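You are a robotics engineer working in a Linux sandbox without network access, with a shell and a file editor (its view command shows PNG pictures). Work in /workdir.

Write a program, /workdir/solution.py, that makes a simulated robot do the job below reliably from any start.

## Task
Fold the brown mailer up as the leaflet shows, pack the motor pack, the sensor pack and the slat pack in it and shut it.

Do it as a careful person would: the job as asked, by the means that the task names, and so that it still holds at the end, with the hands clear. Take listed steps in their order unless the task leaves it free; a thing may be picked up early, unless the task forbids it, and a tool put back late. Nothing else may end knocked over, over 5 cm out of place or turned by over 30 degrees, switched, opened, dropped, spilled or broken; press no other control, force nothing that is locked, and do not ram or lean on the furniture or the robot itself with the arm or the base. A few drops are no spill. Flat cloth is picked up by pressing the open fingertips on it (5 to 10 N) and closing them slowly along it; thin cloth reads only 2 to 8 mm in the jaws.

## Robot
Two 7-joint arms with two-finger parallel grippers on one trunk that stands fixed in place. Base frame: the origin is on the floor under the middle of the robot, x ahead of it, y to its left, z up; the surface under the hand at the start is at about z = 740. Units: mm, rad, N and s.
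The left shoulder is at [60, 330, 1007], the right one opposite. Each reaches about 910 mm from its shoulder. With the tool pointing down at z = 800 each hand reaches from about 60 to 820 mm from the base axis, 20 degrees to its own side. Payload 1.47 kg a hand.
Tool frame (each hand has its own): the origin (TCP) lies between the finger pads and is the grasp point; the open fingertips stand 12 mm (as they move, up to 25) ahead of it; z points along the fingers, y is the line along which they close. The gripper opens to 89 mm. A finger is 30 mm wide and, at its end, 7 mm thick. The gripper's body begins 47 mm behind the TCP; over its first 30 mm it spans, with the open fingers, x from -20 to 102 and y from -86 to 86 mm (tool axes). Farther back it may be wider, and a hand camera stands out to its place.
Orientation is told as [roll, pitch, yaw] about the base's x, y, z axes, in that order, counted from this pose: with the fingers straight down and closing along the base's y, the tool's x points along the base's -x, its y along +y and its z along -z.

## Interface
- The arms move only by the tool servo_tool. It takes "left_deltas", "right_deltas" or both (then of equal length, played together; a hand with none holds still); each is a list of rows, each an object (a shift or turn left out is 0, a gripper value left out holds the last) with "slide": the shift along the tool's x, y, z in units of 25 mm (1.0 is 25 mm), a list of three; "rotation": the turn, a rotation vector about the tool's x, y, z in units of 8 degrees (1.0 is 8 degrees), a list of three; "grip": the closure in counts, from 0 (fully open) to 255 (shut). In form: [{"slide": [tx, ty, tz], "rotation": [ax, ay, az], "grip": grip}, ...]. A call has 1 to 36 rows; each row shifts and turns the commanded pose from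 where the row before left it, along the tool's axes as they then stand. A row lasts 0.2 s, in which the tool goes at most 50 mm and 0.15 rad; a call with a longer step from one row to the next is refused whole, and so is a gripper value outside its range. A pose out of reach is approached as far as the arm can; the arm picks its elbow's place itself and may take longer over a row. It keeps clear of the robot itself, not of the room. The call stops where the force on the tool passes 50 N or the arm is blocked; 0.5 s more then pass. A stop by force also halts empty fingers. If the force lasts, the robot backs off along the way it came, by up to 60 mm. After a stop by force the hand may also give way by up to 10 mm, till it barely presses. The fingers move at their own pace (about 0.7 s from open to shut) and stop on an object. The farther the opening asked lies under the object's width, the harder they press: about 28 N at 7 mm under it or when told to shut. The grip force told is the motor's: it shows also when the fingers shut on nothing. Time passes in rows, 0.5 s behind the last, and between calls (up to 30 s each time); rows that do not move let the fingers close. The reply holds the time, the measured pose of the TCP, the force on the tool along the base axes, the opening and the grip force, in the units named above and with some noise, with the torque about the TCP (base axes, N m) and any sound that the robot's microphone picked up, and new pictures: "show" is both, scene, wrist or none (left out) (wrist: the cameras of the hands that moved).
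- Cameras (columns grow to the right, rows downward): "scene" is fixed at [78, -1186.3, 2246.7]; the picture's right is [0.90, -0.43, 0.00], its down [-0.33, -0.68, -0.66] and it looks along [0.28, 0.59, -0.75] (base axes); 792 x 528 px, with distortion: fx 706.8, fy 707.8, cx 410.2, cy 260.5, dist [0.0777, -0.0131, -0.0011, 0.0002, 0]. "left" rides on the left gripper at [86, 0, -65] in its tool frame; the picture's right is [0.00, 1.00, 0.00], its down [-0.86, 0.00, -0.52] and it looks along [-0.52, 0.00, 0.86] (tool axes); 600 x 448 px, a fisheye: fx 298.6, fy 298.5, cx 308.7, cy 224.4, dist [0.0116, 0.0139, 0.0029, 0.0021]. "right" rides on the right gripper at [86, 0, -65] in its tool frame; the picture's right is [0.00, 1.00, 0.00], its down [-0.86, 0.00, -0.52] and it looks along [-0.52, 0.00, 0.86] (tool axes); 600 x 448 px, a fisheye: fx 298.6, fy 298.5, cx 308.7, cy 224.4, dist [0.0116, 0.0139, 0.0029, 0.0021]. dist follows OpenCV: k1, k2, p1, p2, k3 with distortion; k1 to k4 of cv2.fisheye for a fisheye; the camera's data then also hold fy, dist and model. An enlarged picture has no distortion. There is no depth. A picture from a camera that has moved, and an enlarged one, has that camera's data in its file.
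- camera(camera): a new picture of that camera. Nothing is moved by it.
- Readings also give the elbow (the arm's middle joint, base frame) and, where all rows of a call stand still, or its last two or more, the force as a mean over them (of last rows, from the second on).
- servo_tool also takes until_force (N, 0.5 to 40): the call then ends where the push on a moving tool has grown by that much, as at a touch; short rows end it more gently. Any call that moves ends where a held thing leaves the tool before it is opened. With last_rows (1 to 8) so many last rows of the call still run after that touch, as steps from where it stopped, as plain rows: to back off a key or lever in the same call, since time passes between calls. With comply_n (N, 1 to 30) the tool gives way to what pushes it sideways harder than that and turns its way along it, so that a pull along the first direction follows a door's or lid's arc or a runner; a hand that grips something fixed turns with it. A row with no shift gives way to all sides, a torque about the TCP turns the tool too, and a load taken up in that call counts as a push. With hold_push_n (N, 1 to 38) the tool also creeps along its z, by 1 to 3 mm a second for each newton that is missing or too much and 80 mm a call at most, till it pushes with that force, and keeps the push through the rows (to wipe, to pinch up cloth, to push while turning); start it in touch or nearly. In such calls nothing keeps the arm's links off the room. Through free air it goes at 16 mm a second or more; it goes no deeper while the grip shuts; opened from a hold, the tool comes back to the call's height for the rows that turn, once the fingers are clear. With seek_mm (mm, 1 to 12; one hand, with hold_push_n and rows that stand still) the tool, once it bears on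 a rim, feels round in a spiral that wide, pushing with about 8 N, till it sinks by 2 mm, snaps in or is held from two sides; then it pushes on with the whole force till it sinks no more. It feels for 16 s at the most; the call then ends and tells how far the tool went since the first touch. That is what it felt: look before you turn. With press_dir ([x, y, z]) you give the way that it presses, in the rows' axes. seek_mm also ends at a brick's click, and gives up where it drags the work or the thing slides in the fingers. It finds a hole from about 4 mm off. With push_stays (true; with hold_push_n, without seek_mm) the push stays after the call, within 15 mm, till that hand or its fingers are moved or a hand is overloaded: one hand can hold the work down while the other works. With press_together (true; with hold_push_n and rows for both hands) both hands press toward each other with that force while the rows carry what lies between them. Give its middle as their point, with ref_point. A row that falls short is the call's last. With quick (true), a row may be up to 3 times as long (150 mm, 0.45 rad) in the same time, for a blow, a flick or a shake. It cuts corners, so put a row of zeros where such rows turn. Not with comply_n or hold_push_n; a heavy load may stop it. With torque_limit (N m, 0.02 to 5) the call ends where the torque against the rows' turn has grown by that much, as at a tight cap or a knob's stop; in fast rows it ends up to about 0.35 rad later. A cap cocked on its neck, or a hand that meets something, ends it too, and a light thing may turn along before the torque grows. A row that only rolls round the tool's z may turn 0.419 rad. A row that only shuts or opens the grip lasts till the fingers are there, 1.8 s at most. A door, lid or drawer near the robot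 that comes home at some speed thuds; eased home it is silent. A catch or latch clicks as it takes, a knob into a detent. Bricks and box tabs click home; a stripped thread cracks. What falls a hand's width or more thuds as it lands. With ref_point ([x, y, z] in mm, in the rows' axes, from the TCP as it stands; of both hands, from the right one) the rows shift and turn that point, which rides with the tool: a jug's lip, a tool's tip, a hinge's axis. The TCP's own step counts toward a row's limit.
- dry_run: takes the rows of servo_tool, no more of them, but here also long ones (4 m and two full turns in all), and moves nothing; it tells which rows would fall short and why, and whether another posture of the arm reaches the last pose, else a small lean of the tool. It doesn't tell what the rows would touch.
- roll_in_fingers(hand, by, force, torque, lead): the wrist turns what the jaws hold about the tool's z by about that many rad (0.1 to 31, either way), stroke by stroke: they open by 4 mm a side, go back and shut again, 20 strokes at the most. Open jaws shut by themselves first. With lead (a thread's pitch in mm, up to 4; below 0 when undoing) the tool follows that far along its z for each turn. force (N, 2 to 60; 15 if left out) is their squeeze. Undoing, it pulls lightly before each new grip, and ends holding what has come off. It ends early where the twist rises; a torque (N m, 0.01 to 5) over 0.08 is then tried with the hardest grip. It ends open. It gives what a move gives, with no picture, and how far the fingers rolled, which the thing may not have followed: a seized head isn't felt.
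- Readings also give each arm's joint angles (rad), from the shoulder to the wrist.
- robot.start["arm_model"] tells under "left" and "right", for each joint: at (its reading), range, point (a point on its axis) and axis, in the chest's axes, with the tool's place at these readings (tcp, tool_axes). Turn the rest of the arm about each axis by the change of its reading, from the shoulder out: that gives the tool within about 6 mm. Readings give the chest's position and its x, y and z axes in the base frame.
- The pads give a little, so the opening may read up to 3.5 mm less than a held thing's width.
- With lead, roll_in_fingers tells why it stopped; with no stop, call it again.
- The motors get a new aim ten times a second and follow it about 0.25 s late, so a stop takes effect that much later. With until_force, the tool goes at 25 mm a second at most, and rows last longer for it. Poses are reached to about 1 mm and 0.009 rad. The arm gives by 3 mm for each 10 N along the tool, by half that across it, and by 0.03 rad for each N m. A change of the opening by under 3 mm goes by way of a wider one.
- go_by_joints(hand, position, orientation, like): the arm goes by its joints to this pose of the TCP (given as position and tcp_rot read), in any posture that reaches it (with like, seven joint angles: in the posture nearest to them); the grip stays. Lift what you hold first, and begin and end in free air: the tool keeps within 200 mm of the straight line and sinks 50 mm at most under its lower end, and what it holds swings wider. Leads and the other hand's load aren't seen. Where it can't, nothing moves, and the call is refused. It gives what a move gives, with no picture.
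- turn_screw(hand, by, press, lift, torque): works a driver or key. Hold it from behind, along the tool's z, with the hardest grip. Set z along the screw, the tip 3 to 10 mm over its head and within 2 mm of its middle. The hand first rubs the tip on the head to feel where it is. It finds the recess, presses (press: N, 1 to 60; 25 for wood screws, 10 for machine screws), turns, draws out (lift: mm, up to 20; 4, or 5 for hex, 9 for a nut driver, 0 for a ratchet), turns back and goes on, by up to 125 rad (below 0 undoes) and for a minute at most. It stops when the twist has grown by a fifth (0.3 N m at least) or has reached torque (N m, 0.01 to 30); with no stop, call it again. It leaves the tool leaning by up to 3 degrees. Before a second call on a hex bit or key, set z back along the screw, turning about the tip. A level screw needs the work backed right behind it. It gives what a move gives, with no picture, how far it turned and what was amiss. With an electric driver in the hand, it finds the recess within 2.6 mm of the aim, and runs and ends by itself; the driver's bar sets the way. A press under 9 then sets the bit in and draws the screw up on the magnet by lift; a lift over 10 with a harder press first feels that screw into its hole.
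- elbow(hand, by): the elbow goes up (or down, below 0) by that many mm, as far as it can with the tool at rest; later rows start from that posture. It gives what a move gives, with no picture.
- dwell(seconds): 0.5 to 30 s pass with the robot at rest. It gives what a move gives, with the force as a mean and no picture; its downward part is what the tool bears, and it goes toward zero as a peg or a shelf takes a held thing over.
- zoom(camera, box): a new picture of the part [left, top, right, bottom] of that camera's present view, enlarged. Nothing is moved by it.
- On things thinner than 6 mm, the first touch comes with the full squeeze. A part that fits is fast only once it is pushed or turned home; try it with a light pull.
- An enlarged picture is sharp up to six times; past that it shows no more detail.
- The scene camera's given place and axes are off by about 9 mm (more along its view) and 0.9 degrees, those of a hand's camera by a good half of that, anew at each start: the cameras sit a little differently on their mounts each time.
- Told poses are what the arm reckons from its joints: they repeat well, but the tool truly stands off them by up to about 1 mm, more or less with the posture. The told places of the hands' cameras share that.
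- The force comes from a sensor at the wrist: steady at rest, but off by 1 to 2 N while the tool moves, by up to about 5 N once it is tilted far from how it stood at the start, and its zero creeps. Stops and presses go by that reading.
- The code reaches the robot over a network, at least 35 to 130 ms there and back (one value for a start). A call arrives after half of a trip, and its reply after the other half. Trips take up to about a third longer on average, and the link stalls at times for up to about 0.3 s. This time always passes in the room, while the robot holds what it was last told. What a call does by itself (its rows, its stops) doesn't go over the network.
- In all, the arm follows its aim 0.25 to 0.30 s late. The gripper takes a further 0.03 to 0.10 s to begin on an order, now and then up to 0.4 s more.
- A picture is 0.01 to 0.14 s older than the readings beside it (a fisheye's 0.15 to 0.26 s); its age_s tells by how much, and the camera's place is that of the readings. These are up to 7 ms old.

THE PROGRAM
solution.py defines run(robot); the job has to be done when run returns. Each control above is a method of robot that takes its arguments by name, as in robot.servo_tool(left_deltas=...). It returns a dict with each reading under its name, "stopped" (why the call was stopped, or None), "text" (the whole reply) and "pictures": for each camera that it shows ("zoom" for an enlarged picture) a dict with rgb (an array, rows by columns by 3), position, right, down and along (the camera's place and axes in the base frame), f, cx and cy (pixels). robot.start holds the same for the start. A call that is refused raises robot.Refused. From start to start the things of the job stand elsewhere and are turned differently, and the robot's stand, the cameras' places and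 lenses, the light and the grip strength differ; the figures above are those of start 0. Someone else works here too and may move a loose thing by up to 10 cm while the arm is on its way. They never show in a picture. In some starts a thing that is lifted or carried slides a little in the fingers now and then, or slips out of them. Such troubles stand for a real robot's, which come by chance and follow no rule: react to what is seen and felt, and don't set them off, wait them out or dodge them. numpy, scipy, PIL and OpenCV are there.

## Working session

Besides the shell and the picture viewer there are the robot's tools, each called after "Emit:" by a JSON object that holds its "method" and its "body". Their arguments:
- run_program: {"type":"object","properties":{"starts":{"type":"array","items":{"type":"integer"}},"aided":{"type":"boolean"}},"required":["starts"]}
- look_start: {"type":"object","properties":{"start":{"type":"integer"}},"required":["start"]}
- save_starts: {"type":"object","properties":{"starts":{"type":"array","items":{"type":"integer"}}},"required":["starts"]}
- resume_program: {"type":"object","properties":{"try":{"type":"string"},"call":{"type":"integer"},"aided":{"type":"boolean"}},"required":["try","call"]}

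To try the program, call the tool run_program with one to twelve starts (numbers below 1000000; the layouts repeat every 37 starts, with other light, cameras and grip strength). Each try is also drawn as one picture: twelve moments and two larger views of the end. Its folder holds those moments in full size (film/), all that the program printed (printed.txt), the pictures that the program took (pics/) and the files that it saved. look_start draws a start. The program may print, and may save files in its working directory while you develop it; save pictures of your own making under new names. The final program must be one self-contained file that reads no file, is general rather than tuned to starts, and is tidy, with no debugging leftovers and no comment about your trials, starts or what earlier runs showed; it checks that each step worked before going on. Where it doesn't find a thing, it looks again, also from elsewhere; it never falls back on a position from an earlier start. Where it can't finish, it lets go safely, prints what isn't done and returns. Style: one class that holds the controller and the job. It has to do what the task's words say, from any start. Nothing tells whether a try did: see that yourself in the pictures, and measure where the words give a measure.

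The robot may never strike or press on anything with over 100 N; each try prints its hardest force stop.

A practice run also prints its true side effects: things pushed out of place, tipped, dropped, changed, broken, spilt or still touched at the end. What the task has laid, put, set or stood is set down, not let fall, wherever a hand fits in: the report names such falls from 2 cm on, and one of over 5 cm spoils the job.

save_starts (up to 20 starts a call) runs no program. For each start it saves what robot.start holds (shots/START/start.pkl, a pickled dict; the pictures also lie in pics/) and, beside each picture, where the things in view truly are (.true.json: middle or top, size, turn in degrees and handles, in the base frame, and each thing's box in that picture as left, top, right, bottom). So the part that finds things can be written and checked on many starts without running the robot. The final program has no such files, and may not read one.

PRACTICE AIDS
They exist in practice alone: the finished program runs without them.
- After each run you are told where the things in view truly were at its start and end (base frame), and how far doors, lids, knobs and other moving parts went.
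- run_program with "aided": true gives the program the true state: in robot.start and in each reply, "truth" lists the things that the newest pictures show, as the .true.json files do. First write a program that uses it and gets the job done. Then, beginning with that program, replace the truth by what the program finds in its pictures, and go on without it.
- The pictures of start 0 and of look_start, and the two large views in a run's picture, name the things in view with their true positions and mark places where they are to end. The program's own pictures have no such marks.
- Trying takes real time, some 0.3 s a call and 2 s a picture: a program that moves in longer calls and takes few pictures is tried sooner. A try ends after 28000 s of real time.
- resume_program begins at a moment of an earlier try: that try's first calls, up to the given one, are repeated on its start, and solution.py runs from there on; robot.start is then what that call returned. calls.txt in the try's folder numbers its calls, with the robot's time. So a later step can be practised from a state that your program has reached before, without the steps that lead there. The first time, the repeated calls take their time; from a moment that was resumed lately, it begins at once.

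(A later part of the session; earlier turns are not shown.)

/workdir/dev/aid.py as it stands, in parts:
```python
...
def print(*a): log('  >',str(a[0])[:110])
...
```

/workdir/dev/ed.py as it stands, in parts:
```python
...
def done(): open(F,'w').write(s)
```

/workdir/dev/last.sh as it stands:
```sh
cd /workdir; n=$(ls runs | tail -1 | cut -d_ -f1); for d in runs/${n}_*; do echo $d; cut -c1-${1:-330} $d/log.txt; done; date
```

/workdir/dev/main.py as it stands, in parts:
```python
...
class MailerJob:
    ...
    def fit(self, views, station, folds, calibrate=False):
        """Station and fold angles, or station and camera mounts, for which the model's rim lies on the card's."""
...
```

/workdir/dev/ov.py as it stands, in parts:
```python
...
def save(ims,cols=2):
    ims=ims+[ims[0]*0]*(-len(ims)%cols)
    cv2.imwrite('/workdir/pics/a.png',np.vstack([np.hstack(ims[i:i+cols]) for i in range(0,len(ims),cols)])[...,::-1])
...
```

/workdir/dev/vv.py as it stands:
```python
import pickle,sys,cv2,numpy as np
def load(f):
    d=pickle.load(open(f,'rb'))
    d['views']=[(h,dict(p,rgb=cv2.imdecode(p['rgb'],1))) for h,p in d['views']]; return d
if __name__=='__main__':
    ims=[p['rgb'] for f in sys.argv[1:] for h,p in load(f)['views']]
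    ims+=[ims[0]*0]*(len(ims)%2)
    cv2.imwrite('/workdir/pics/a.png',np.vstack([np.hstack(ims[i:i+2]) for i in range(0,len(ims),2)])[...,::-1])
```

Emit:
{"method": "run_program", "body": {"starts": [22,31,9,25,23,24], "aided": true}}

```text
start 22: the program ran to its end; ended at 1087 s after 524 calls; force stops 0; side effects: none; picture: runs/053_start22/film.png
truly, at the start (base frame, mm): brown mailer middle [577.0, -309.0, 741.0], turned -150.0 degrees; motor pack middle [457.0, -79.0, 753.0], turned -26.0 degrees; brown mailer inside top [579.0, -312.0, 743.0], turned -150.0 degrees; sensor pack middle [382.0, -79.0, 750.0], turned -4.0 degrees; slat pack middle [415.0, 83.0, 750.0], turned -121.0 degrees; brown mailer right inner wall middle [417.0, -403.0, 741.0], turned to 0.0 degrees (shut 90.0, open 0.0); brown mailer right back ear middle [526.0, -435.0, 741.0], turned to 0.0 degrees (shut 90.0, open 0.0); brown mailer right wall top middle [445.0, -386.0, 741.0], turned to 0.0 degrees (shut 90.0, open 0.0); folded pink t-shirt middle [650.0, 47.0, 771.0], turned -89.0 degrees; brown mailer right outer wall middle [475.0, -369.0, 741.0], turned to -0.0 degrees (shut 90.0, open 0.0); brown mailer right lid wing middle [577.0, -504.0, 741.0], turned to 0.0 degrees (shut 90.0, open 0.0); folded pink t-shirt middle [658.0, 52.0, 750.0], turned -91.0 degrees; brown mailer right front ear middle [441.0, -292.0, 741.0], turned to -0.0 degrees (shut 90.0, open 0.0); brown mailer back wall middle [620.0, -382.0, 741.0], turned to -0.0 degrees (shut 90.0, open 0.0); brown mailer lid middle [662.0, -453.0, 741.0], turned to -0.0 degrees (shut 90.0, open 0.0); pink t-shirt middle [513.0, -713.0, 760.0], its own corners (two of the hem, then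 the upper outer ends) [[606.0, -785.0, 796.0], [611.0, -730.0, 749.0], [599.0, -631.0, 781.0], [440.0, -835.0, 780.0]], the middle of its top edge [395.0, -598.0, 773.0], 32% lying open
truly, at the end (base frame, mm): brown mailer middle [443.0, 21.0, 741.0], turned 90.0 degrees; motor pack middle [443.0, 132.0, 753.0], turned 90.0 degrees; brown mailer inside top [439.0, 21.0, 743.0], turned 90.0 degrees; sensor pack middle [395.0, 247.0, 750.0], turned 90.0 degrees; slat pack middle [396.0, 337.0, 750.0], turned -90.0 degrees; brown mailer right wall top middle [443.0, 107.0, 803.0], turned to 90.0 degrees (shut 90.0, open 0.0); brown mailer right lid wing middle [390.0, 121.0, 855.0], turned to 0.8 degrees (shut 90.0, open 0.0); brown mailer right front ear middle [474.0, 106.0, 772.0], turned to 89.5 degrees (shut 90.0, open 0.0); brown mailer right outer wall middle [443.0, 110.0, 772.0], turned to 89.5 degrees (shut 90.0, open 0.0); brown mailer right inner wall middle [443.0, 103.0, 773.0], turned to 89.3 degrees (shut 90.0, open 0.0); brown mailer lid middle [390.0, 21.0, 855.0], turned to -0.2 degrees (shut 90.0, open 0.0); brown mailer front wall middle [498.0, 21.0, 772.0], turned to 87.5 degrees (shut 90.0, open 0.0); brown mailer tuck flap middle [391.0, 21.0, 934.0], turned to 0.7 degrees (shut 90.0, open 0.0); brown mailer back wall middle [389.0, 21.0, 772.0], turned to 90.7 degrees (shut 90.0, open 0.0); brown mailer left wall top middle [442.0, -64.0, 803.0], turned to 83.2 degrees (shut 90.0, open 0.0); brown mailer left inner wall middle [442.0, -60.0, 773.0], turned to 96.1 degrees (shut 90.0, open 0.0)
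truly, parts that move: brown mailer right inner wall turns from 90 (shut) to 0 (open) degrees: 0 at the start, 0 to 109.2 on the way, 89.3 at the end; brown mailer right back ear turns from 90 (shut) to 0 (open) degrees: 0 at the start, -1.1 to 150.2 on the way, 89.5 at the end; brown mailer right wall top turns from 90 (shut) to 0 (open) degrees: 0 at the start, 0 to 99.1 on the way, 90 at the end; brown mailer right outer wall turns from 90 (shut) to 0 (open) degrees: -0 at the start, -0 to 90.5 on the way, 89.5 at the end; brown mailer right lid wing turns from 90 (shut) to 0 (open) degrees: 0 at the start, 0 to 2.7 on the way, 0.8 at the end; brown mailer right front ear turns from 90 (shut) to 0 (open) degrees: -0 at the start, -3 to 158.5 on the way, 89.5 at the end; brown mailer back wall turns from 90 (shut) to 0 (open) degrees: -0 at the start, -0 to 140.5 on the way, 90.7 at the end; brown mailer lid turns from 90 (shut) to 0 (open) degrees: -0 at the start, -0.8 to 12.7 on the way, -0.2 at the end

start 31: the program ran to its end; ended at 979 s after 422 calls; force stops 0; side effects: none; picture: runs/053_start31/film.png
truly, at the start (base frame, mm): brown mailer middle [544.0, -112.0, 741.0], turned -92.0 degrees; motor pack middle [556.0, 264.0, 753.0], turned -161.0 degrees; brown mailer inside top [548.0, -112.0, 743.0], turned -92.0 degrees; sensor pack middle [478.0, 60.0, 750.0], turned 175.0 degrees; slat pack middle [524.0, 177.0, 750.0], turned -113.0 degrees; brown mailer right front ear middle [456.0, -217.0, 741.0], turned to -0.0 degrees (shut 90.0, open 0.0); brown mailer front wall middle [460.0, -108.0, 741.0], turned to -0.0 degrees (shut 90.0, open 0.0); brown mailer right outer wall middle [539.0, -230.0, 741.0], turned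 to -0.0 degrees (shut 90.0, open 0.0); brown mailer right wall top middle [537.0, -264.0, 741.0], turned to 0.0 degrees (shut 90.0, open 0.0); brown mailer right inner wall middle [536.0, -297.0, 741.0], turned to 0.0 degrees (shut 90.0, open 0.0); brown mailer left front ear middle [465.0, 1.0, 741.0], turned to -0.0 degrees (shut 90.0, open 0.0); brown mailer right back ear middle [622.0, -224.0, 741.0], turned to 0.0 degrees (shut 90.0, open 0.0); brown mailer back wall middle [628.0, -115.0, 741.0], turned to -0.0 degrees (shut 90.0, open 0.0); brown mailer left outer wall middle [549.0, 7.0, 741.0], turned to -0.0 degrees (shut 90.0, open 0.0); brown mailer left wall top middle [550.0, 41.0, 741.0], turned to 0.0 degrees (shut 90.0, open 0.0); brown mailer left inner wall middle [552.0, 74.0, 741.0], turned to 0.0 degrees (shut 90.0, open 0.0)
truly, at the end (base frame, mm): brown mailer middle [552.0, 37.0, 741.0], turned 93.0 degrees; brown mailer back wall middle [499.0, 34.0, 772.0], turned to 91.3 degrees (shut 90.0, open 0.0); brown mailer lid middle [552.0, 37.0, 800.0], turned to 91.1 degrees (shut 90.0, open 0.0); brown mailer right lid wing middle [547.0, 112.0, 778.0], turned to 94.0 degrees (shut 90.0, open 0.0); brown mailer right wall top middle [547.0, 122.0, 802.0], turned to 91.8 degrees (shut 90.0, open 0.0); brown mailer right inner wall middle [548.0, 118.0, 772.0], turned to 87.5 degrees (shut 90.0, open 0.0); brown mailer left inner wall middle [556.0, -44.0, 773.0], turned to 93.2 degrees (shut 90.0, open 0.0); brown mailer left wall top middle [556.0, -48.0, 803.0], turned to 86.1 degrees (shut 90.0, open 0.0); brown mailer right outer wall middle [547.0, 125.0, 772.0], turned to 89.5 degrees (shut 90.0, open 0.0); brown mailer left outer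 wall middle [556.0, -52.0, 772.0], turned to 89.6 degrees (shut 90.0, open 0.0); brown mailer tuck flap middle [603.0, 40.0, 771.0], turned to 88.4 degrees (shut 90.0, open 0.0); brown mailer front wall middle [607.0, 40.0, 772.0], turned to 87.2 degrees (shut 90.0, open 0.0); folded pink t-shirt middle [750.0, 147.0, 771.0], turned -89.0 degrees; folded pink t-shirt middle [758.0, 152.0, 750.0], turned -91.0 degrees; motor clamp middle [600.0, 455.0, 758.0], turned -90.0 degrees; end sensor middle [670.0, 456.0, 754.0], turned -90.0 degrees
truly, parts that move: brown mailer right front ear turns from 90 (shut) to 0 (open) degrees: -0 at the start, -0.7 to 158.7 on the way, 89.5 at the end; brown mailer front wall turns from 90 (shut) to 0 (open) degrees: -0 at the start, -0 to 134.6 on the way, 87.2 at the end; brown mailer right outer wall turns from 90 (shut) to 0 (open) degrees: -0 at the start, -0 to 90.4 on the way, 89.5 at the end; brown mailer right wall top turns from 90 (shut) to 0 (open) degrees: 0 at the start, 0 to 99.4 on the way, 91.8 at the end; brown mailer right inner wall turns from 90 (shut) to 0 (open) degrees: 0 at the start, 0 to 108.7 on the way, 87.5 at the end; brown mailer left front ear turns from 90 (shut) to 0 (open) degrees: -0 at the start, -0.7 to 156.6 on the way, 89.5 at the end; brown mailer right back ear turns from 90 (shut) to 0 (open) degrees: 0 at the start, -1.2 to 151.3 on the way, 89.5 at the end; brown mailer back wall turns from 90 (shut) to 0 (open) degrees: -0 at the start, -0.1 to 140.3 on the way, 91.3 at the end

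start 9: the program ran to its end; ended at 1050 s after 461 calls; force stops 0; side effects: none; picture: runs/053_start9/film.png
truly, at the start (base frame, mm): brown mailer middle [588.0, -286.0, 741.0], turned 39.0 degrees; motor pack middle [423.0, -5.0, 753.0], turned 72.0 degrees; brown mailer inside top [586.0, -283.0, 743.0], turned 39.0 degrees; sensor pack middle [446.0, 230.0, 750.0], turned 171.0 degrees; slat pack middle [451.0, 156.0, 750.0], turned -92.0 degrees; brown mailer left back ear middle [452.0, -289.0, 741.0], turned to 0.0 degrees (shut 90.0, open 0.0); brown mailer left outer wall middle [496.0, -361.0, 741.0], turned to -0.0 degrees (shut 90.0, open 0.0); brown mailer left wall top middle [469.0, -382.0, 741.0], turned to 0.0 degrees (shut 90.0, open 0.0); brown mailer left inner wall middle [443.0, -403.0, 741.0], turned to 0.0 degrees (shut 90.0, open 0.0); brown mailer back wall middle [535.0, -220.0, 741.0], turned to -0.0 degrees (shut 90.0, open 0.0); brown mailer left lid wing middle [406.0, -217.0, 741.0], turned to 0.0 degrees (shut 90.0, open 0.0); brown mailer left front ear middle [556.0, -419.0, 741.0], turned to -0.0 degrees (shut 90.0, open 0.0); folded pink t-shirt middle [650.0, 147.0, 771.0], turned -89.0 degrees; brown mailer lid middle [483.0, -155.0, 741.0], turned to -0.0 degrees (shut 90.0, open 0.0); brown mailer tuck flap middle [434.0, -94.0, 741.0], turned to -0.0 degrees (shut 90.0, open 0.0); brown mailer front wall middle [641.0, -351.0, 741.0], turned to 0.0 degrees (shut 90.0, open 0.0)
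truly, at the end (base frame, mm): brown mailer middle [458.0, 39.0, 741.0], turned 93.0 degrees; brown mailer back wall middle [404.0, 36.0, 772.0], turned to 91.3 degrees (shut 90.0, open 0.0); brown mailer lid middle [457.0, 39.0, 800.0], turned to 91.3 degrees (shut 90.0, open 0.0); brown mailer right lid wing middle [453.0, 113.0, 778.0], turned to 96.7 degrees (shut 90.0, open 0.0); brown mailer right wall top middle [453.0, 124.0, 802.0], turned to 92.3 degrees (shut 90.0, open 0.0); brown mailer right inner wall middle [453.0, 120.0, 772.0], turned to 87.0 degrees (shut 90.0, open 0.0); brown mailer left wall top middle [462.0, -46.0, 802.0], turned to 90.7 degrees (shut 90.0, open 0.0); brown mailer left inner wall middle [462.0, -42.0, 772.0], turned to 88.6 degrees (shut 90.0, open 0.0); brown mailer right outer wall middle [453.0, 127.0, 772.0], turned to 89.6 degrees (shut 90.0, open 0.0); brown mailer left outer wall middle [462.0, -50.0, 772.0], turned to 89.5 degrees (shut 90.0, open 0.0); brown mailer tuck flap middle [509.0, 41.0, 771.0], turned to 88.3 degrees (shut 90.0, open 0.0); brown mailer front wall middle [513.0, 42.0, 772.0], turned to 87.4 degrees (shut 90.0, open 0.0); folded pink t-shirt middle [650.0, 147.0, 771.0], turned -89.0 degrees; folded pink t-shirt middle [658.0, 152.0, 750.0], turned -91.0 degrees; motor clamp middle [500.0, 455.0, 758.0], turned -90.0 degrees; end sensor middle [570.0, 456.0, 754.0], turned -90.0 degrees
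truly, parts that move: brown mailer left back ear turns from 90 (shut) to 0 (open) degrees: 0 at the start, -5.5 to 153.6 on the way, 89.5 at the end; brown mailer left outer wall turns from 90 (shut) to 0 (open) degrees: -0 at the start, -0.1 to 90.4 on the way, 89.5 at the end; brown mailer left wall top turns from 90 (shut) to 0 (open) degrees: 0 at the start, -0.1 to 99.4 on the way, 90.7 at the end; brown mailer left inner wall turns from 90 (shut) to 0 (open) degrees: 0 at the start, 0 to 109.5 on the way, 88.6 at the end; brown mailer back wall turns from 90 (shut) to 0 (open) degrees: -0 at the start, -0.1 to 138.4 on the way, 91.3 at the end; brown mailer left lid wing turns from 90 (shut) to 0 (open) degrees: 0 at the start, -0.3 to 166 on the way, 97.6 at the end; brown mailer left front ear turns from 90 (shut) to 0 (open) degrees: -0 at the start, -5 to 160.5 on the way, 89.5 at the end; brown mailer lid turns from 90 (shut) to 0 (open) degrees: -0 at the start, -0 to 91.3 on the way, 91.3 at the end

start 25: the program ran to its end; ended at 573 s after 281 calls; force stops 5, the hardest at 50 N; side effects: mailer is still touched; picture: runs/053_start25/film.png
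truly, at the start (base frame, mm): brown mailer middle [515.0, -118.0, 741.0], turned -100.0 degrees; motor pack middle [461.0, 123.0, 753.0], turned -174.0 degrees; brown mailer inside top [519.0, -119.0, 743.0], turned -100.0 degrees; sensor pack middle [507.0, 234.0, 750.0], turned -107.0 degrees; slat pack middle [463.0, 322.0, 750.0], turned 62.0 degrees; brown mailer front wall middle [432.0, -104.0, 741.0], turned to 0.0 degrees (shut 90.0, open 0.0); brown mailer right front ear middle [415.0, -212.0, 741.0], turned to -0.0 degrees (shut 90.0, open 0.0); brown mailer right outer wall middle [495.0, -236.0, 741.0], turned to -0.0 degrees (shut 90.0, open 0.0); brown mailer left front ear middle [451.0, 3.0, 741.0], turned to -0.0 degrees (shut 90.0, open 0.0); brown mailer right wall top middle [490.0, -269.0, 741.0], turned to 0.0 degrees (shut 90.0, open 0.0); brown mailer back wall middle [598.0, -132.0, 741.0], turned to -0.0 degrees (shut 90.0, open 0.0); brown mailer left outer wall middle [535.0, -1.0, 741.0], turned to -0.0 degrees (shut 90.0, open 0.0); brown mailer right back ear middle [579.0, -239.0, 741.0], turned to 0.0 degrees (shut 90.0, open 0.0); brown mailer right inner wall middle [484.0, -302.0, 741.0], turned to 0.0 degrees (shut 90.0, open 0.0); brown mailer left wall top middle [540.0, 32.0, 741.0], turned to 0.0 degrees (shut 90.0, open 0.0); brown mailer left back ear middle [615.0, -25.0, 741.0], turned to 0.0 degrees (shut 90.0, open 0.0)
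truly, at the end (base frame, mm): brown mailer middle [517.0, 140.0, 741.0], turned 78.0 degrees; motor pack middle [481.0, 375.0, 753.0], turned -68.0 degrees; brown mailer inside top [513.0, 140.0, 743.0], turned 78.0 degrees; sensor pack middle [446.0, 444.0, 750.0], turned -90.0 degrees; slat pack middle [445.0, 534.0, 750.0], turned 89.0 degrees; brown mailer left back ear middle [462.0, 65.0, 776.0], turned to 91.8 degrees (shut 90.0, open 0.0); brown mailer left front ear middle [535.0, 49.0, 774.0], turned to 89.1 degrees (shut 90.0, open 0.0); brown mailer left outer wall middle [494.0, 27.0, 757.0], turned to 30.6 degrees (shut 90.0, open 0.0); brown mailer back wall middle [456.0, 152.0, 771.0], turned to 73.7 degrees (shut 90.0, open 0.0); brown mailer front wall middle [575.0, 128.0, 771.0], turned to 80.8 degrees (shut 90.0, open 0.0); brown mailer left wall top middle [489.0, 0.0, 776.0], turned to 31.7 degrees (shut 90.0, open 0.0); brown mailer left inner wall middle [488.0, -5.0, 808.0], turned to 21.5 degrees (shut 90.0, open 0.0); brown mailer lid middle [433.0, 157.0, 850.0], turned to -0.4 degrees (shut 90.0, open 0.0); brown mailer left lid wing middle [413.0, 59.0, 851.0], turned to 1.1 degrees (shut 90.0, open 0.0); brown mailer right front ear middle [568.0, 214.0, 774.0], turned to 93.3 degrees (shut 90.0, open 0.0); brown mailer right back ear middle [496.0, 235.0, 776.0], turned to 79.8 degrees (shut 90.0, open 0.0)
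truly, parts that move: brown mailer front wall turns from 90 (shut) to 0 (open) degrees: 0 at the start, 0 to 135.5 on the way, 80.8 at the end; brown mailer right front ear turns from 90 (shut) to 0 (open) degrees: -0 at the start, -2.2 to 160.8 on the way, 93.3 at the end; brown mailer right outer wall turns from 90 (shut) to 0 (open) degrees: -0 at the start, -0 to 2.6 on the way, -0 at the end; brown mailer left front ear turns from 90 (shut) to 0 (open) degrees: -0 at the start, -2.2 to 155.5 on the way, 89.1 at the end; brown mailer right wall top turns from 90 (shut) to 0 (open) degrees: 0 at the start, 0 to 1.2 on the way, 0.9 at the end; brown mailer back wall turns from 90 (shut) to 0 (open) degrees: -0 at the start, -0 to 140.7 on the way, 73.7 at the end; brown mailer left outer wall turns from 90 (shut) to 0 (open) degrees: -0 at the start, -0.1 to 92.6 on the way, 30.6 at the end; brown mailer right back ear turns from 90 (shut) to 0 (open) degrees: 0 at the start, -1.1 to 149.6 on the way, 79.8 at the end

start 23: the program ran to its end; ended at 1030 s after 446 calls; force stops 0; side effects: none; picture: runs/053_start23/film.png
truly, at the start (base frame, mm): brown mailer middle [486.0, -220.0, 741.0], turned -120.0 degrees; motor pack middle [451.0, 96.0, 753.0], turned -64.0 degrees; brown mailer inside top [490.0, -222.0, 743.0], turned -120.0 degrees; sensor pack middle [466.0, 183.0, 750.0], turned -133.0 degrees; slat pack middle [440.0, 250.0, 750.0], turned -89.0 degrees; brown mailer front wall middle [413.0, -177.0, 741.0], turned to 0.0 degrees (shut 90.0, open 0.0); brown mailer back wall middle [560.0, -262.0, 741.0], turned to -0.0 degrees (shut 90.0, open 0.0); brown mailer right front ear middle [360.0, -272.0, 741.0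], turned to -0.0 degrees (shut 90.0, open 0.0); brown mailer right outer wall middle [427.0, -322.0, 741.0], turned to -0.0 degrees (shut 90.0, open 0.0); brown mailer left front ear middle [469.0, -84.0, 741.0], turned to -0.0 degrees (shut 90.0, open 0.0); brown mailer left outer wall middle [546.0, -117.0, 741.0], turned to -0.0 degrees (shut 90.0, open 0.0); brown mailer right wall top middle [410.0, -352.0, 741.0], turned to 0.0 degrees (shut 90.0, open 0.0); brown mailer right back ear middle [504.0, -355.0, 741.0], turned to 0.0 degrees (shut 90.0, open 0.0); brown mailer left wall top middle [563.0, -87.0, 741.0], turned to 0.0 degrees (shut 90.0, open 0.0); brown mailer left back ear middle [613.0, -167.0, 741.0], turned to 0.0 degrees (shut 90.0, open 0.0); folded pink t-shirt middle [650.0, 147.0, 771.0], turned -89.0 degrees
truly, at the end (base frame, mm): brown mailer middle [460.0, 42.0, 741.0], turned 95.0 degrees; brown mailer back wall middle [406.0, 37.0, 772.0], turned to 91.3 degrees (shut 90.0, open 0.0); brown mailer lid middle [459.0, 42.0, 800.0], turned to 91.3 degrees (shut 90.0, open 0.0); brown mailer right lid wing middle [453.0, 116.0, 778.0], turned to 96.3 degrees (shut 90.0, open 0.0); brown mailer left lid wing middle [465.0, -34.0, 778.0], turned to 94.2 degrees (shut 90.0, open 0.0); brown mailer right wall top middle [453.0, 127.0, 803.0], turned to 90.0 degrees (shut 90.0, open 0.0); brown mailer right inner wall middle [453.0, 123.0, 773.0], turned to 89.3 degrees (shut 90.0, open 0.0); brown mailer left wall top middle [467.0, -43.0, 803.0], turned to 87.0 degrees (shut 90.0, open 0.0); brown mailer left inner wall middle [466.0, -40.0, 773.0], turned to 92.3 degrees (shut 90.0, open 0.0); brown mailer right outer wall middle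 [452.0, 130.0, 772.0], turned to 89.5 degrees (shut 90.0, open 0.0); brown mailer left outer wall middle [467.0, -47.0, 772.0], turned to 89.5 degrees (shut 90.0, open 0.0); brown mailer tuck flap middle [511.0, 46.0, 771.0], turned to 88.3 degrees (shut 90.0, open 0.0); brown mailer front wall middle [515.0, 46.0, 772.0], turned to 87.3 degrees (shut 90.0, open 0.0); folded pink t-shirt middle [650.0, 147.0, 771.0], turned -89.0 degrees; folded pink t-shirt middle [658.0, 152.0, 750.0], turned -91.0 degrees; motor clamp middle [500.0, 455.0, 758.0], turned -90.0 degrees
truly, parts that move: brown mailer front wall turns from 90 (shut) to 0 (open) degrees: 0 at the start, 0 to 136.4 on the way, 87.3 at the end; brown mailer back wall turns from 90 (shut) to 0 (open) degrees: -0 at the start, -0.1 to 140.2 on the way, 91.3 at the end; brown mailer right front ear turns from 90 (shut) to 0 (open) degrees: -0 at the start, -4 to 160.7 on the way, 89.5 at the end; brown mailer right outer wall turns from 90 (shut) to 0 (open) degrees: -0 at the start, -0 to 90.4 on the way, 89.5 at the end; brown mailer left front ear turns from 90 (shut) to 0 (open) degrees: -0 at the start, -4 to 157 on the way, 89.5 at the end; brown mailer left outer wall turns from 90 (shut) to 0 (open) degrees: -0 at the start, -0.1 to 90.4 on the way, 89.5 at the end; brown mailer right wall top turns from 90 (shut) to 0 (open) degrees: 0 at the start, 0 to 98.8 on the way, 90 at the end; brown mailer right back ear turns from 90 (shut) to 0 (open) degrees: 0 at the start, -1.1 to 149.1 on the way, 89.5 at the end

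start 24: the program ran to its end; ended at 986 s after 435 calls; force stops 0; side effects: none; picture: runs/053_start24/film.png
truly, at the start (base frame, mm): brown mailer middle [639.0, -279.0, 741.0], turned 126.0 degrees; motor pack middle [481.0, -15.0, 753.0], turned -56.0 degrees; brown mailer inside top [635.0, -281.0, 743.0], turned 126.0 degrees; sensor pack middle [477.0, 66.0, 750.0], turned -88.0 degrees; slat pack middle [459.0, 217.0, 750.0], turned 34.0 degrees; brown mailer right lid wing middle [445.0, -297.0, 741.0], turned to 0.0 degrees (shut 90.0, open 0.0); brown mailer right back ear middle [507.0, -240.0, 741.0], turned to 0.0 degrees (shut 90.0, open 0.0); brown mailer lid middle [503.0, -377.0, 741.0], turned to -0.0 degrees (shut 90.0, open 0.0); brown mailer tuck flap middle [439.0, -424.0, 741.0], turned to -0.0 degrees (shut 90.0, open 0.0); brown mailer right wall top middle [549.0, -155.0, 741.0], turned to 0.0 degrees (shut 90.0, open 0.0); brown mailer right inner wall middle [529.0, -128.0, 741.0], turned to 0.0 degrees (shut 90.0, open 0.0); folded pink t-shirt middle [700.0, 97.0, 771.0], turned -89.0 degrees; brown mailer back wall middle [570.0, -329.0, 741.0], turned to -0.0 degrees (shut 90.0, open 0.0); brown mailer right outer wall middle [569.0, -183.0, 741.0], turned to -0.0 degrees (shut 90.0, open 0.0); folded pink t-shirt middle [708.0, 102.0, 750.0], turned -91.0 degrees; brown mailer left lid wing middle [562.0, -458.0, 741.0], turned to 0.0 degrees (shut 90.0, open 0.0)
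truly, at the end (base frame, mm): brown mailer middle [502.0, -5.0, 741.0], turned 91.0 degrees; brown mailer back wall middle [448.0, -5.0, 772.0], turned to 91.2 degrees (shut 90.0, open 0.0); brown mailer lid middle [501.0, -5.0, 800.0], turned to 91.3 degrees (shut 90.0, open 0.0); brown mailer right wall top middle [501.0, 81.0, 803.0], turned to 88.8 degrees (shut 90.0, open 0.0); brown mailer right lid wing middle [500.0, 70.0, 778.0], turned to 96.9 degrees (shut 90.0, open 0.0); brown mailer left wall top middle [503.0, -90.0, 803.0], turned to 89.9 degrees (shut 90.0, open 0.0); brown mailer left lid wing middle [502.0, -79.0, 778.0], turned to 95.6 degrees (shut 90.0, open 0.0); brown mailer right inner wall middle [501.0, 77.0, 773.0], turned to 90.5 degrees (shut 90.0, open 0.0); brown mailer left inner wall middle [502.0, -86.0, 773.0], turned to 89.5 degrees (shut 90.0, open 0.0); brown mailer right outer wall middle [501.0, 84.0, 772.0], turned to 89.5 degrees (shut 90.0, open 0.0); brown mailer left outer wall middle [503.0, -93.0, 772.0], turned to 89.5 degrees (shut 90.0, open 0.0); brown mailer tuck flap middle [553.0, -4.0, 771.0], turned to 88.2 degrees (shut 90.0, open 0.0); brown mailer front wall middle [558.0, -4.0, 772.0], turned to 86.3 degrees (shut 90.0, open 0.0); brown mailer left front ear middle [535.0, -89.0, 772.0], turned to 89.4 degrees (shut 90.0, open 0.0); folded pink t-shirt middle [700.0, 97.0, 771.0], turned -89.0 degrees; folded pink t-shirt middle [708.0, 102.0, 750.0], turned -91.0 degrees
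truly, parts that move: brown mailer right lid wing turns from 90 (shut) to 0 (open) degrees: 0 at the start, 0 to 164.4 on the way, 96.9 at the end; brown mailer right back ear turns from 90 (shut) to 0 (open) degrees: 0 at the start, -1.3 to 148.1 on the way, 89.5 at the end; brown mailer lid turns from 90 (shut) to 0 (open) degrees: -0 at the start, -2.6 to 91.3 on the way, 91.3 at the end; brown mailer tuck flap turns from 90 (shut) to 0 (open) degrees: -0 at the start, -0 to 105.9 on the way, 88.2 at the end; brown mailer right wall top turns from 90 (shut) to 0 (open) degrees: 0 at the start, 0 to 98.8 on the way, 88.8 at the end; brown mailer right inner wall turns from 90 (shut) to 0 (open) degrees: 0 at the start, 0 to 109.2 on the way, 90.5 at the end; brown mailer back wall turns from 90 (shut) to 0 (open) degrees: -0 at the start, -0.1 to 139.4 on the way, 91.2 at the end; brown mailer right outer wall turns from 90 (shut) to 0 (open) degrees: -0 at the start, -0.8 to 90.4 on the way, 89.5 at the end
```

```bash
cd /workdir && sh dev/last.sh 200 | grep -vE "^(packs_ins|look_round|park_packs)"
```

```text
runs/053_start22
lay_blank #66  m2 577,-309,-150    
lay_blank #73  m2 545,-289,-149    
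lay_blank #82  m2 422,-207,-98    
raise_wal #98  m2,15 425,-205,-99    
bw #111  m3,10,38 426,-207,-99    | l:5
fw #127  m3,8,10,8 433,-210,-102    | l:3
slide #138  m2 454,-212,91   bw=72 fw=88 | bw:70 l:2
rfe #150  m2,4,2,4 454,-213,90   rbe=88 rfe=93 | bw:69 l:3
turn_ears #164  m4 454,-213,91   bw=92 
lfe #176  m4,5,4,6 454,-213,91   lbe=92 lfe=90 
low #189  m4,24 454,-213,91    | bw:87 l:5
lock #204  m5,9,9 454,-214,91   liw=99 lwt=80 rfe=90 | bw:87 l:4
    490.7 heard: click, click
low #211  m5,9,9 454,-213,91   liw=96 lwt=83 | bw:87 l:4 lwt:91 liw:89
fold_side #220  m3 453,-215,91   low=90 | bw:89 l:2
row #233  m3,22 454,-215,91   row=51 | bw:88 l:2
  roll_inner_wall l #240 e 0,0,3 F 0,0,2 q [ 1.  -0.2  0.7] stopped in row 1 (left hand): the held thing left the tool; the commanded pose is now the measured one
  roll_inner_wall l #241 e 0,-1,2 F -1,-1,1 q [ 1.  -0.2  0.7] stopped in row 1 (left hand): the held thing left the tool; the commanded pose is now the measured one
lock #248  m3,8,8 454,-216,91   riw=99 row=90 rwt=80 | bw:88 l:3
  seat_tabs l #257 e 3,2,-23 F 0,0,0 q [ 0.9 -0.1  0.7]
row #261  m3,8,8 455,-217,90   riw=86 rwt=94 | bw:89 l:2
slide #267  m3 430,-52,90    
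   in  match 18,15,23,9,29,2 |194,-6,13,0 |299,34,10,0 |389,32,10,0
  set_down l #284 e -1,1,0 F 0,0,0 q [ 0.9 -0.2  0.6] stopped in row 7 (left hand): the held thing left the tool; the commanded pose is now the measured one
  > Drawing back: the motor pack slipped out of the jaws.
   in  match 20,4,24,13,29,4 |114,-14,13,0 |299,34,10,0 |389,32,10,0
  > Drawing back: the jaws did not close on the motor pack.
   in  match 20,3,23,13,29,3 |112,-10,13,-1 |280,40,10,0 |370,39,10,0
  > Drawing back: the jaws did not close on the motor pack.
   in  match 19,2,22,19,28,3 |111,-10,13,0 |276,41,10,0 |366,40,10,0
  > Drawing back: the jaws did not close on the motor pack.
   in  match 19,3,24,20,32,3 |110,-10,13,0 |272,41,10,0 |362,40,10,0
  > Drawing back: the jaws did not close on the motor pack.
   in  match 21,2,25,20,32,3 |111,-9,13,0 |269,42,10,0 |359,41,10,0
  > Drawing back: the jaws did not close on the motor pack.
   in  match 20,2,22,18,29,3 |111,-6,13,0 |265,46,10,0 |355,45,10,0
  > Drawing back: the jaws did not close on the motor pack.
   in  match 20,3,24,17,29,3 |111,-6,13,0 |261,46,10,0 |351,45,10,0
  > Drawing back: the jaws did not close on the motor pack.
   in  match 20,6,23,19,30,3 |110,-6,13,0 |258,46,10,0 |348,45,10,0
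  > Drawing back: the jaws did not close on the motor pack.
   in  match 19,5,26,17,29,3 |111,-6,13,0 |256,45,10,0 |346,44,10,0
  > Drawing back: the jaws did not close on the motor pack.
   in  match 19,5,24,18,28,2 |111,-5,13,0 |251,46,10,0 |341,45,10,0
  > Drawing back: the jaws did not close on the motor pack.
   in  match 19,5,24,20,30,2 |111,-4,13,0 |245,46,10,0 |335,45,10,0
  > Drawing back: the jaws did not close on the motor pack.
   in  match 18,5,24,20,28,2 |111,-4,13,0 |241,46,10,0 |331,45,10,0
  > Drawing back: the jaws did not close on the motor pack.
   in  match 20,5,25,18,30,3 |111,-2,13,0 |238,47,10,0 |328,46,10,0
  > Drawing back: the jaws did not close on the motor pack.
   in  match 20,5,25,18,28,4 |111,-2,13,0 |235,47,10,0 |325,46,10,0
  > Drawing back: the jaws did not close on the motor pack.
   in  match 19,4,26,18,29,6 |111,-1,13,0 |230,48,10,0 |320,48,10,0
  > Drawing back: the jaws did not close on the motor pack.
FAIL fill_box() 1086.9 RuntimeError('the motor pack could not be put in') ['fill_box:1103']
  . go 1086.9 443,21,90 0 
runs/053_start23
lay_blank #67  m3 486,-220,-120    
lay_blank #76  m3 430,-136,-90    
raise_wal #93  m3,15 432,-133,-91    
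bw #106  m3,12,39 433,-134,-91    
fw #121  m4,10,12,8 443,-134,-94    
slide #132  m3 456,-119,91   bw=75 fw=88 
rfe #144  m3,5,3,5 456,-119,91   bw=73 rbe=87 rfe=93 
turn_ears #158  m4 458,-119,91   bw=90 rbe=90 rfe=90 
lfe #170  m5,6,4,6 458,-119,91   lbe=92 lfe=91 
low #183  m5,25 458,-118,91    
  roll_inner_wall r #192 e 0,-1,1 F 1,0,0 q [ 0.6 -0.2  0.3] stopped in row 1 (right hand): the held thing left the tool; the commanded pose is now the measured one
lock #198  m5,9,9 458,-119,91   liw=100 lwt=80 
    483.8 heard: click, click
low #205  m5,9,9 458,-119,91   liw=92 lwt=88 
fold_side #214  m4 457,-121,91   low=90 rbe=87 
row #227  m3,23 457,-122,91   row=51 
lock #242  m3,9,9 457,-122,91   riw=99 row=90 rwt=80 
    570.5 heard: click, click
row #249  m4,9,9 457,-122,91   riw=88 rwt=91 
slide #255  m3 431,41,90    
   in  match 15,21,26,20,29,1 |195,-3,13,0 |300,38,10,0 |390,37,10,0
   in 23 match 14,23,25,22,30,20 |23,3,16,0 |300,38,10,0 |390,37,10,0
   in 41 match 18,25,26,21,28,19 |40,4,16,0 |298,38,10,0 |388,37,10,0
   in 41,-25 match 17,25,18,25,29,12 |40,4,16,0 |-25,5,13,0 |388,37,10,0
   in 41,-45 match 16,25,17,16,31,18 |40,4,16,0 |-46,5,13,0 |388,37,10,0
   in 45,-49,-4 match 17,26,18,14,20,27 |45,4,16,1 |-50,6,13,-3 |-5,3,13,2
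rlw #357  m4,4,9 432,43,90   rlw=97 
llw #373  m4,5,9 431,43,90   llw=94 
tf #384  m6,9 434,43,90   tf=46 
l #394 MISS m7,6 445,43,92   l=27 | bw:98 l:17
l #404  m7,7 456,41,95    
l #415  m6,13,19 459,42,95   l=83 tf=96 
  lid seen 86.0 0,1,0
l #424  m6,12,18 459,42,95   l=91 tf=88 | l:82 tf:96
  lid seen 86.0 0,0,0
  lid seen 86.0 0,0,0
l #434  m6,13,18 459,42,95    | l:83 tf:96
  lid seen 86.0 0,1,0
  lid seen 86.0 0,0,0
l #444  m6,12,19 460,42,95    | l:82 tf:96
  lid seen 86.1 -1,0,0
FAIL shut_lid() 1028.6 RuntimeError('the lid does not stay shut') ['shut_lid:1191']
  . go 1028.6 460,42,95 0 
runs/053_start24
lay_blank #67  m2 639,-279,126    
lay_blank #76  m2 574,-198,-164    
lay_blank #85  m2 476,-165,-93    
raise_wal #101  m2,12 481,-161,-94    
bw #114  m3,10,38 482,-162,-95    
fw #130  m4,8,11,8 488,-164,-97    | l:9
slide #141  m2 489,-164,91   bw=75 fw=88 | bw:72 l:4
rfe #153  m2,4,2,4 489,-164,90   bw=73 rbe=86 rfe=91 
turn_ears #167  m4 490,-163,90   bw=90 rbe=90 | l:4
lfe #179  m4,6,4,6 490,-163,90   lbe=94 lfe=90 | lbe:88
low #192  m5,24 490,-163,90   bw=89 
    508.2 heard: click, click
lock #207  m5,9,8 490,-163,90   liw=99 lwt=80 
low #214  m5,9,8 490,-163,90   liw=87 lwt=92 
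fold_side #223  m3 490,-162,90   low=90 rbe=86 
row #236  m3,22 490,-162,90   row=51 | l:3
    596.3 heard: click, click
lock #251  m3,8,8 490,-162,90   lbe=90 riw=99 rwt=80 
row #258  m3,8,8 491,-162,90   riw=90 rwt=89 | l:3
slide #264  m3 484,-6,90    
   in  match 16,16,30,6,41,2 |195,-4,13,0 |301,36,10,-1 |390,34,10,0
   in 25 match 10,10,29,6,39,6 |25,6,16,0 |301,36,10,-1 |390,34,10,0
   in 46 match 11,10,28,8,39,7 |43,5,16,0 |299,36,10,-1 |389,34,10,0
   in 43,2 match 12,16,16,15,41,7 |43,5,16,0 |-25,6,13,0 |389,34,10,0
   in 43,-25 match 12,16,14,16,39,6 |43,5,16,0 |-25,6,13,0 |389,34,10,0
   in 46,-46 match 12,11,12,10,42,7 |43,5,16,0 |-47,7,13,0 |389,34,10,0
   in 47,-48,39 match 10,11,12,10,27,24 |48,6,16,1 |-48,7,13,-1 |-2,7,13,-2
rlw #375  m4,4,9 484,-3,90   rlw=97 
llw #391  m4,5,10 484,-2,89   llw=96 
tf #402  m5,8 487,-2,89   bw=91 tf=46 
l #412  m9,10 499,-4,91   fw=86 l=27 
  tuck_in l #419 e 1,3,-7 F -1,0,0 q [ 0.4  0.3 -0.8] stopped in row 4 (left hand): the held thing left the tool; the commanded pose is now the measured one
l #424  m8,15,20 502,-5,91   l=81 tf=96 
  lid seen 81.8 0,0,0
l #433  m6,14,19 502,-5,91   l=91 tf=88 | l:83 tf:96
  lid seen 88.0 0,0,0
END 985.7 
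runs/053_start25
  > Drawing back: the jaws did not close on the sensor pack.
lay_blank #78  m2 515,-118,-100    
lay_blank #86  m2 488,-125,-88    
raise_wal #102  m2,13 489,-125,-88    
bw #115  m3,11,38 490,-125,-88    
fw #130  m4,9,11,7 499,-125,-91    | l:4
slide #141  m2 489,-49,90   bw=76 fw=88 
rfe #153  m2,5,2,5 488,-48,90   bw=72 rbe=86 rfe=94 
turn_ears #167  m4 488,-48,90   bw=92 rbe=90 rfe=90 
lfe #179  m4,5,4,5 488,-49,90   lbe=92 lfe=90 
low #192  m13,16 483,-41,84   bw=81 fw=85 rbe=80 rfe=98 
  roll_inner_wall r #199 e 0,-4,15 F -9,7,27 q [ 0.6 -0.2  0.4]
  roll_inner_wall r #200 e 4,-5,20 F -7,11,36 q [ 0.6 -0.2  0.4]
  roll_inner_wall r #201 e 7,-5,19 F -3,8,33 q [ 0.6 -0.2  0.5]
  roll_inner_wall r #202 e 8,-6,19 F 2,4,30 q [ 0.6 -0.2  0.4]
  roll_inner_wall r #203 e 8,-6,19 F 2,4,30 q [ 0.6 -0.2  0.4]
  lock r #204 e 128,24,-212 F 0,0,3 q [ 0.6 -0.2  0.4] stopped in row 3 (right hand): the held thing left the tool; the commanded pose is now the measured one
  > Drawing back: the hands were stopped: stopped in row 3 (right hand): the held thing left the tool; the command
lock #211 MISS m20,17,17,19,11,11 484,-31,84  e -12,-25,-3 bw=78 liw=-20 rfe=108 | bw:87
low #215 MISS m19,15,15 484,-32,83    
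  roll_inner_wall r #219 e 0,2,-1 F 0,0,0 q [ 0.8 -0.5 -0.2] stopped in row 3 (left hand): the held thing left the tool; the commanded pose is now the measured one
lock #231 MISS m21,13,12 496,46,83   bw=76 fw=81 low=30 rfe=94 | low:38 lwt:42
low #238 MISS m32,20,18,23,12,11 496,46,83  e -3,-24,-2  | bw:80 low:38 lwt:42
  roll_inner_wall r #243 e -7,-6,7 F -1,0,0 q [ 0.6 -0.1  0.2] stopped in row 2 (right hand): the force on the tool passed its limit at 50 N (the readings are from after the stop) (hand on the 
lock #253 MISS m25,14,27 503,93,80   bw=75 liw=30 lwt=14 | bw:73 l:1 low:38 lwt:59 liw:47
low #260 MISS m41,36,19,26,13,10 503,93,80  e -1,-12,-1  | bw:83 l:-11 low:38 lwt:42 liw:-7
  roll_inner_wall r #262 e -17,-7,-5 F -24,-3,-5 q [ 0.8 -0.3 -0.6]
  roll_inner_wall r #263 e -10,-5,5 F -21,1,10 q [ 0.8 -0.4 -0.4]
  roll_inner_wall r #264 e -14,-9,12 F -1,0,0 q [ 0.9 -0.4 -0. ] stopped in row 3 (right hand): the force on the tool passed its limit at 50 N (the readings are from after the stop) (hand on the 
  roll_inner_wall r #265 e -9,-12,15 F -23,-1,23 q [ 1.  -0.5  0.2]
  roll_inner_wall r #266 e -7,-13,24 F -2,-1,0 q [ 1.  -0.5  0.2] stopped in row 1 (right hand): the force on the tool passed its limit at 50 N (the readings are from after the stop); the commande
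  roll_inner_wall r #267 e -6,-12,27 F -1,0,0 q [ 1.  -0.5  0.3] stopped in row 3 (right hand): the force on the tool passed its limit at 50 N (the readings are from after the stop) (hand on the 
  roll_inner_wall r #268 e -5,-13,19 F -2,0,1 q [ 1.1 -0.5  0.4] stopped in row 3 (right hand): the force on the tool passed its limit at 50 N (the readings are from after the stop); the commande
lock #276 MISS m18,8,7 517,140,79  e 1,-9,-3 liw=22 lwt=32 | bw:80 l:-10 low:38 lwt:42 liw:1
low #280 MISS m28,15,13 517,140,79  e 1,-10,-2  | l:-22 low:38 lwt:42 liw:4
FAIL fold_side_walls() 571.8 RuntimeError('a fold does not stay') ['fold_side_walls:964', 'fold_side_wall:960', 'achieve:541']
  . go 571.8 517,140,79 0 
runs/053_start31
lay_blank #53  m2 544,-112,-92    
lay_blank #61  m2 539,-120,-91    
raise_wal #77  m2,12 541,-119,-91    
bw #90  m3,11,37 542,-119,-92    
fw #106  m3,8,10,7 551,-118,-94    
slide #117  m2 534,-117,91   bw=74 fw=88 
rfe #129  m2,4,2,4 534,-117,91   bw=72 rbe=88 rfe=92 
turn_ears #143  m4 535,-117,91   bw=91 | bw:89 l:4
lfe #155  m4,6,4,6 536,-118,91   lbe=92 lfe=90 
low #168  m4,25 536,-118,91  e 0,-3,0  
lock #183  m5,8,8 536,-118,91   liw=99 lwt=80 | bw:88 l:4
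    448.3 heard: click, click
low #190  m5,8,8 536,-118,91  e 2,-2,1 liw=93 lwt=86 | bw:88 l:4
fold_side #199  m2 535,-120,92   low=90 rfe=89 
row #212  m2,22 535,-120,92   row=50 
    526.4 heard: click, click
lock #227  m2,8,8 535,-120,92   riw=99 row=90 rwt=80 
row #234  m2,8,8 535,-120,92   riw=86 rwt=93 | l:3
slide #240  m2 532,40,90    
   in  match 23,10,34,0,44,2 |224,-23,13,-71 |304,37,10,0 |394,36,10,0
   in 24 match 16,21,32,1,43,16 |24,3,16,1 |304,39,10,1 |394,38,10,1
   in 41 match 17,21,30,0,42,28 |41,4,16,1 |304,39,10,1 |394,38,10,1
   in 41,-26 match 17,24,15,25,45,27 |41,5,16,0 |-26,3,13,0 |394,36,10,0
   in 41,-48 match 19,21,16,11,39,24 |41,5,16,0 |-48,3,13,0 |394,36,10,0
   in 41,-53,-7 match 21,22,18,19,15,33 |41,4,16,0 |-51,3,13,-1 |-7,2,13,1
rlw #342  m3,4,8 531,40,90   rlw=94 | l:1
llw #358  m3,4,9 531,38,91   llw=97 
tf #369  m4,6 533,38,91    
l #379  m4,5 545,38,93   l=27 
  tuck_in l #386 e 2,1,-9 F 0,-1,0 q [ 0.4  0.1 -1. ] stopped in row 4 (left hand): the held thing left the tool; the commanded pose is now the measured one
l #391  m3,11,16 548,38,93   l=76 tf=100 
  lid seen 85.8 2,0,0
l #400  m4,11,15 552,37,93    
  lid seen 75.9 1,0,0
  lid seen 75.7 1,0,0
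l #410  m4,11,16 552,37,93   l=91 tf=88 | l:82 tf:96
  lid seen 85.4 1,0,0
  lid seen 85.4 1,0,0
l #420  m4,11,16 552,37,93    | l:81 tf:96
  lid seen 85.2 2,0,0
FAIL shut_lid() 977.9 RuntimeError('the lid does not stay shut') ['shut_lid:1191']
  . go 977.9 552,37,93 0 
runs/053_start9
lay_blank #67  m2 588,-286,39    
lay_blank #76  m2 528,-253,-17    
lay_blank #86  m2 454,-139,-87    
lay_blank #94  m2 437,-129,-90    
raise_wal #111  m2,13 440,-125,-91   l=5 
bw #124  m3,12,36 441,-127,-91    
fw #139  m4,9,11,8 451,-126,-94    
slide #150  m2 461,-119,90   bw=74 fw=88 
rfe #162  m2,4,2,4 461,-119,90   bw=72 rbe=86 rfe=93 
turn_ears #176  m4 460,-119,90   bw=90 rbe=90 rfe=90 | l:8
lfe #188  m4,5,4,5 460,-119,90   lfe=93 
low #201  m4,25 460,-120,90   lfe=90 
lock #216  m4,9,9 460,-120,90   liw=99 lwt=80 
low #229  m3,8,8 460,-120,90   liw=86 lwt=93 | l:7
fold_side #238  m2 459,-120,90   lbe=90 low=90 rbe=86 
row #251  m3,24 460,-120,90    
  roll_inner_wall l #258 e 0,-1,4 F -2,-1,1 q [ 0.7 -0.   0.6] stopped in row 1 (left hand): the held thing left the tool; the commanded pose is now the measured one
  roll_inner_wall l #260 e 1,0,0 F -1,0,1 q [ 0.8 -0.   0.7] stopped in row 1 (left hand): the held thing left the tool; the commanded pose is now the measured one
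lock #266  m3,8,8 460,-120,90   riw=100 rwt=80 
    616.5 heard: click, click
row #273  m3,8,8 461,-121,90   riw=86 rwt=93 
slide #279  m3 434,41,90    
   in  match 15,17,32,8,39,1 |197,-5,13,0 |302,34,10,0 |391,35,10,0
   in 24 match 21,22,30,8,42,7 |25,2,16,1 |302,34,10,0 |391,35,10,0
   in 45 match 24,22,32,8,40,6 |42,1,16,0 |301,34,10,0 |390,35,10,0
   in 42,-25 match 23,24,19,26,39,6 |42,1,16,0 |-25,3,13,1 |390,35,10,0
   in 42,-47 match 23,24,20,12,40,4 |42,1,16,0 |-48,3,13,0 |390,35,10,0
   in 43,-49,-5 match 25,26,21,18,23,26 |43,1,16,1 |-50,3,13,-1 |-5,3,13,1
rlw #381  m4,5,9 433,41,90   rlw=97 
llw #397  m4,5,9 434,41,91   llw=98 
tf #408  m4,7 437,41,91   bw=91 
l #418  m4,5 450,40,93   l=27 
  tuck_in l #425 e 1,3,-10 F -1,0,1 q [ 0.3  0.3 -0.8] stopped in row 4 (left hand): the held thing left the tool; the commanded pose is now the measured one
l #430  m4,12,17 454,40,93   l=75 tf=100 
  lid seen 85.9 0,0,0
l #439  m4,12,17 457,39,93   l=86 tf=93 | l:82
  lid seen 85.9 0,0,0
  lid seen 85.9 0,0,0
l #449  m4,12,17 458,39,93   l=91 tf=88 | l:82 tf:96
  lid seen 85.9 0,0,0
  lid seen 85.9 0,0,0
l #459  m4,12,17 458,39,93    | l:83 tf:96
  lid seen 85.9 0,0,0
FAIL shut_lid() 1048.6 RuntimeError('the lid does not stay shut') ['shut_lid:1191']
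  . go 1048.6 458,39,93 0 
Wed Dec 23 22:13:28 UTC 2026
```

```bash
cd /workdir
cd dev && python3 - <<'E'
from vv import *
import glob
for f in sorted(glob.glob('../runs/053_start25/v1[6-9]*_[tl]*.pkl')+glob.glob('../runs/053_start25/v2[0-3]*_l*.pkl')):
    d=load(f); r=d['views'][0][1]['reply']; print(f[-14:],r['left_opening'],r['left_grasp_force'],r['left_ft_force'],r['left_position'])
E
sed -n '179,192p' ../runs/053_start25/calls.txt | tr '\n' ';'; python3 vv.py ../runs/053_start25/v179_lfe.pkl ../runs/053_start25/v192_low.pkl ../runs/053_start31/v41*lidcheck.pkl; ls ../runs/053_start25/film ../runs/053_start31/*lidcheck* | tr '\n' ' '; python3 -c "
from PIL import Image
i=Image.open('/workdir/pics/a.png'); i.crop((0,0,1200,896)).save('/workdir/pics/a.png')"
```

```text
rn_ears_in.pkl 2.8 25.6 [-0.7, -0.4, -0.8] [488.5, 36.3, 789.8]
5/v179_lfe.pkl 2.8 25.6 [-0.8, -0.7, -0.5] [488.9, 35.4, 789.7]
5/v192_low.pkl 3.2 25.6 [-1.1, -0.3, 1.5] [489.2, 36.3, 790.7]
/v211_lock.pkl 3.2 24.8 [-1.1, -0.6, -0.6] [489.7, 35.9, 791.3]
5/v215_low.pkl 3.2 24.8 [-1.0, -0.3, -0.6] [489.8, 36.0, 791.3]
/v231_lock.pkl 0.0 22.5 [-0.8, -0.6, -1.0] [489.2, 35.4, 791.5]
5/v238_low.pkl 0.0 21.9 [-0.5, -1.0, -1.2] [489.1, 35.1, 791.5]
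179 418.2 s camera;180 422.2 s servo_tool;181 423.1 s servo_tool;182 424.3 s servo_tool;183 425.5 s servo_tool;184 426.4 s servo_tool;185 430.0 s servo_tool;186 434.2 s servo_tool;187 442.8 s dwell;188 447.5 s servo_tool;189 451.6 s servo_tool;190 452.7 s dwell;191 452.8 s camera;192 453.5 s camera;../runs/053_start31/v392_lidcheck.pkl ../runs/053_start31/v401_lidcheck.pkl ../runs/053_start31/v402_lidcheck.pkl ../runs/053_start31/v411_lidcheck.pkl ../runs/053_start31/v412_lidcheck.pkl ../runs/053_start31/v421_lidcheck.pkl  ../runs/053_start25/film: 00_0s.png 01_40s.png 02_66s.png 03_100s.png 04_147s.png 05_218s.png 06_281s.png 07_365s.png 08_478s.png 09_537s.png 10_570s.png 11_573s.png 
```

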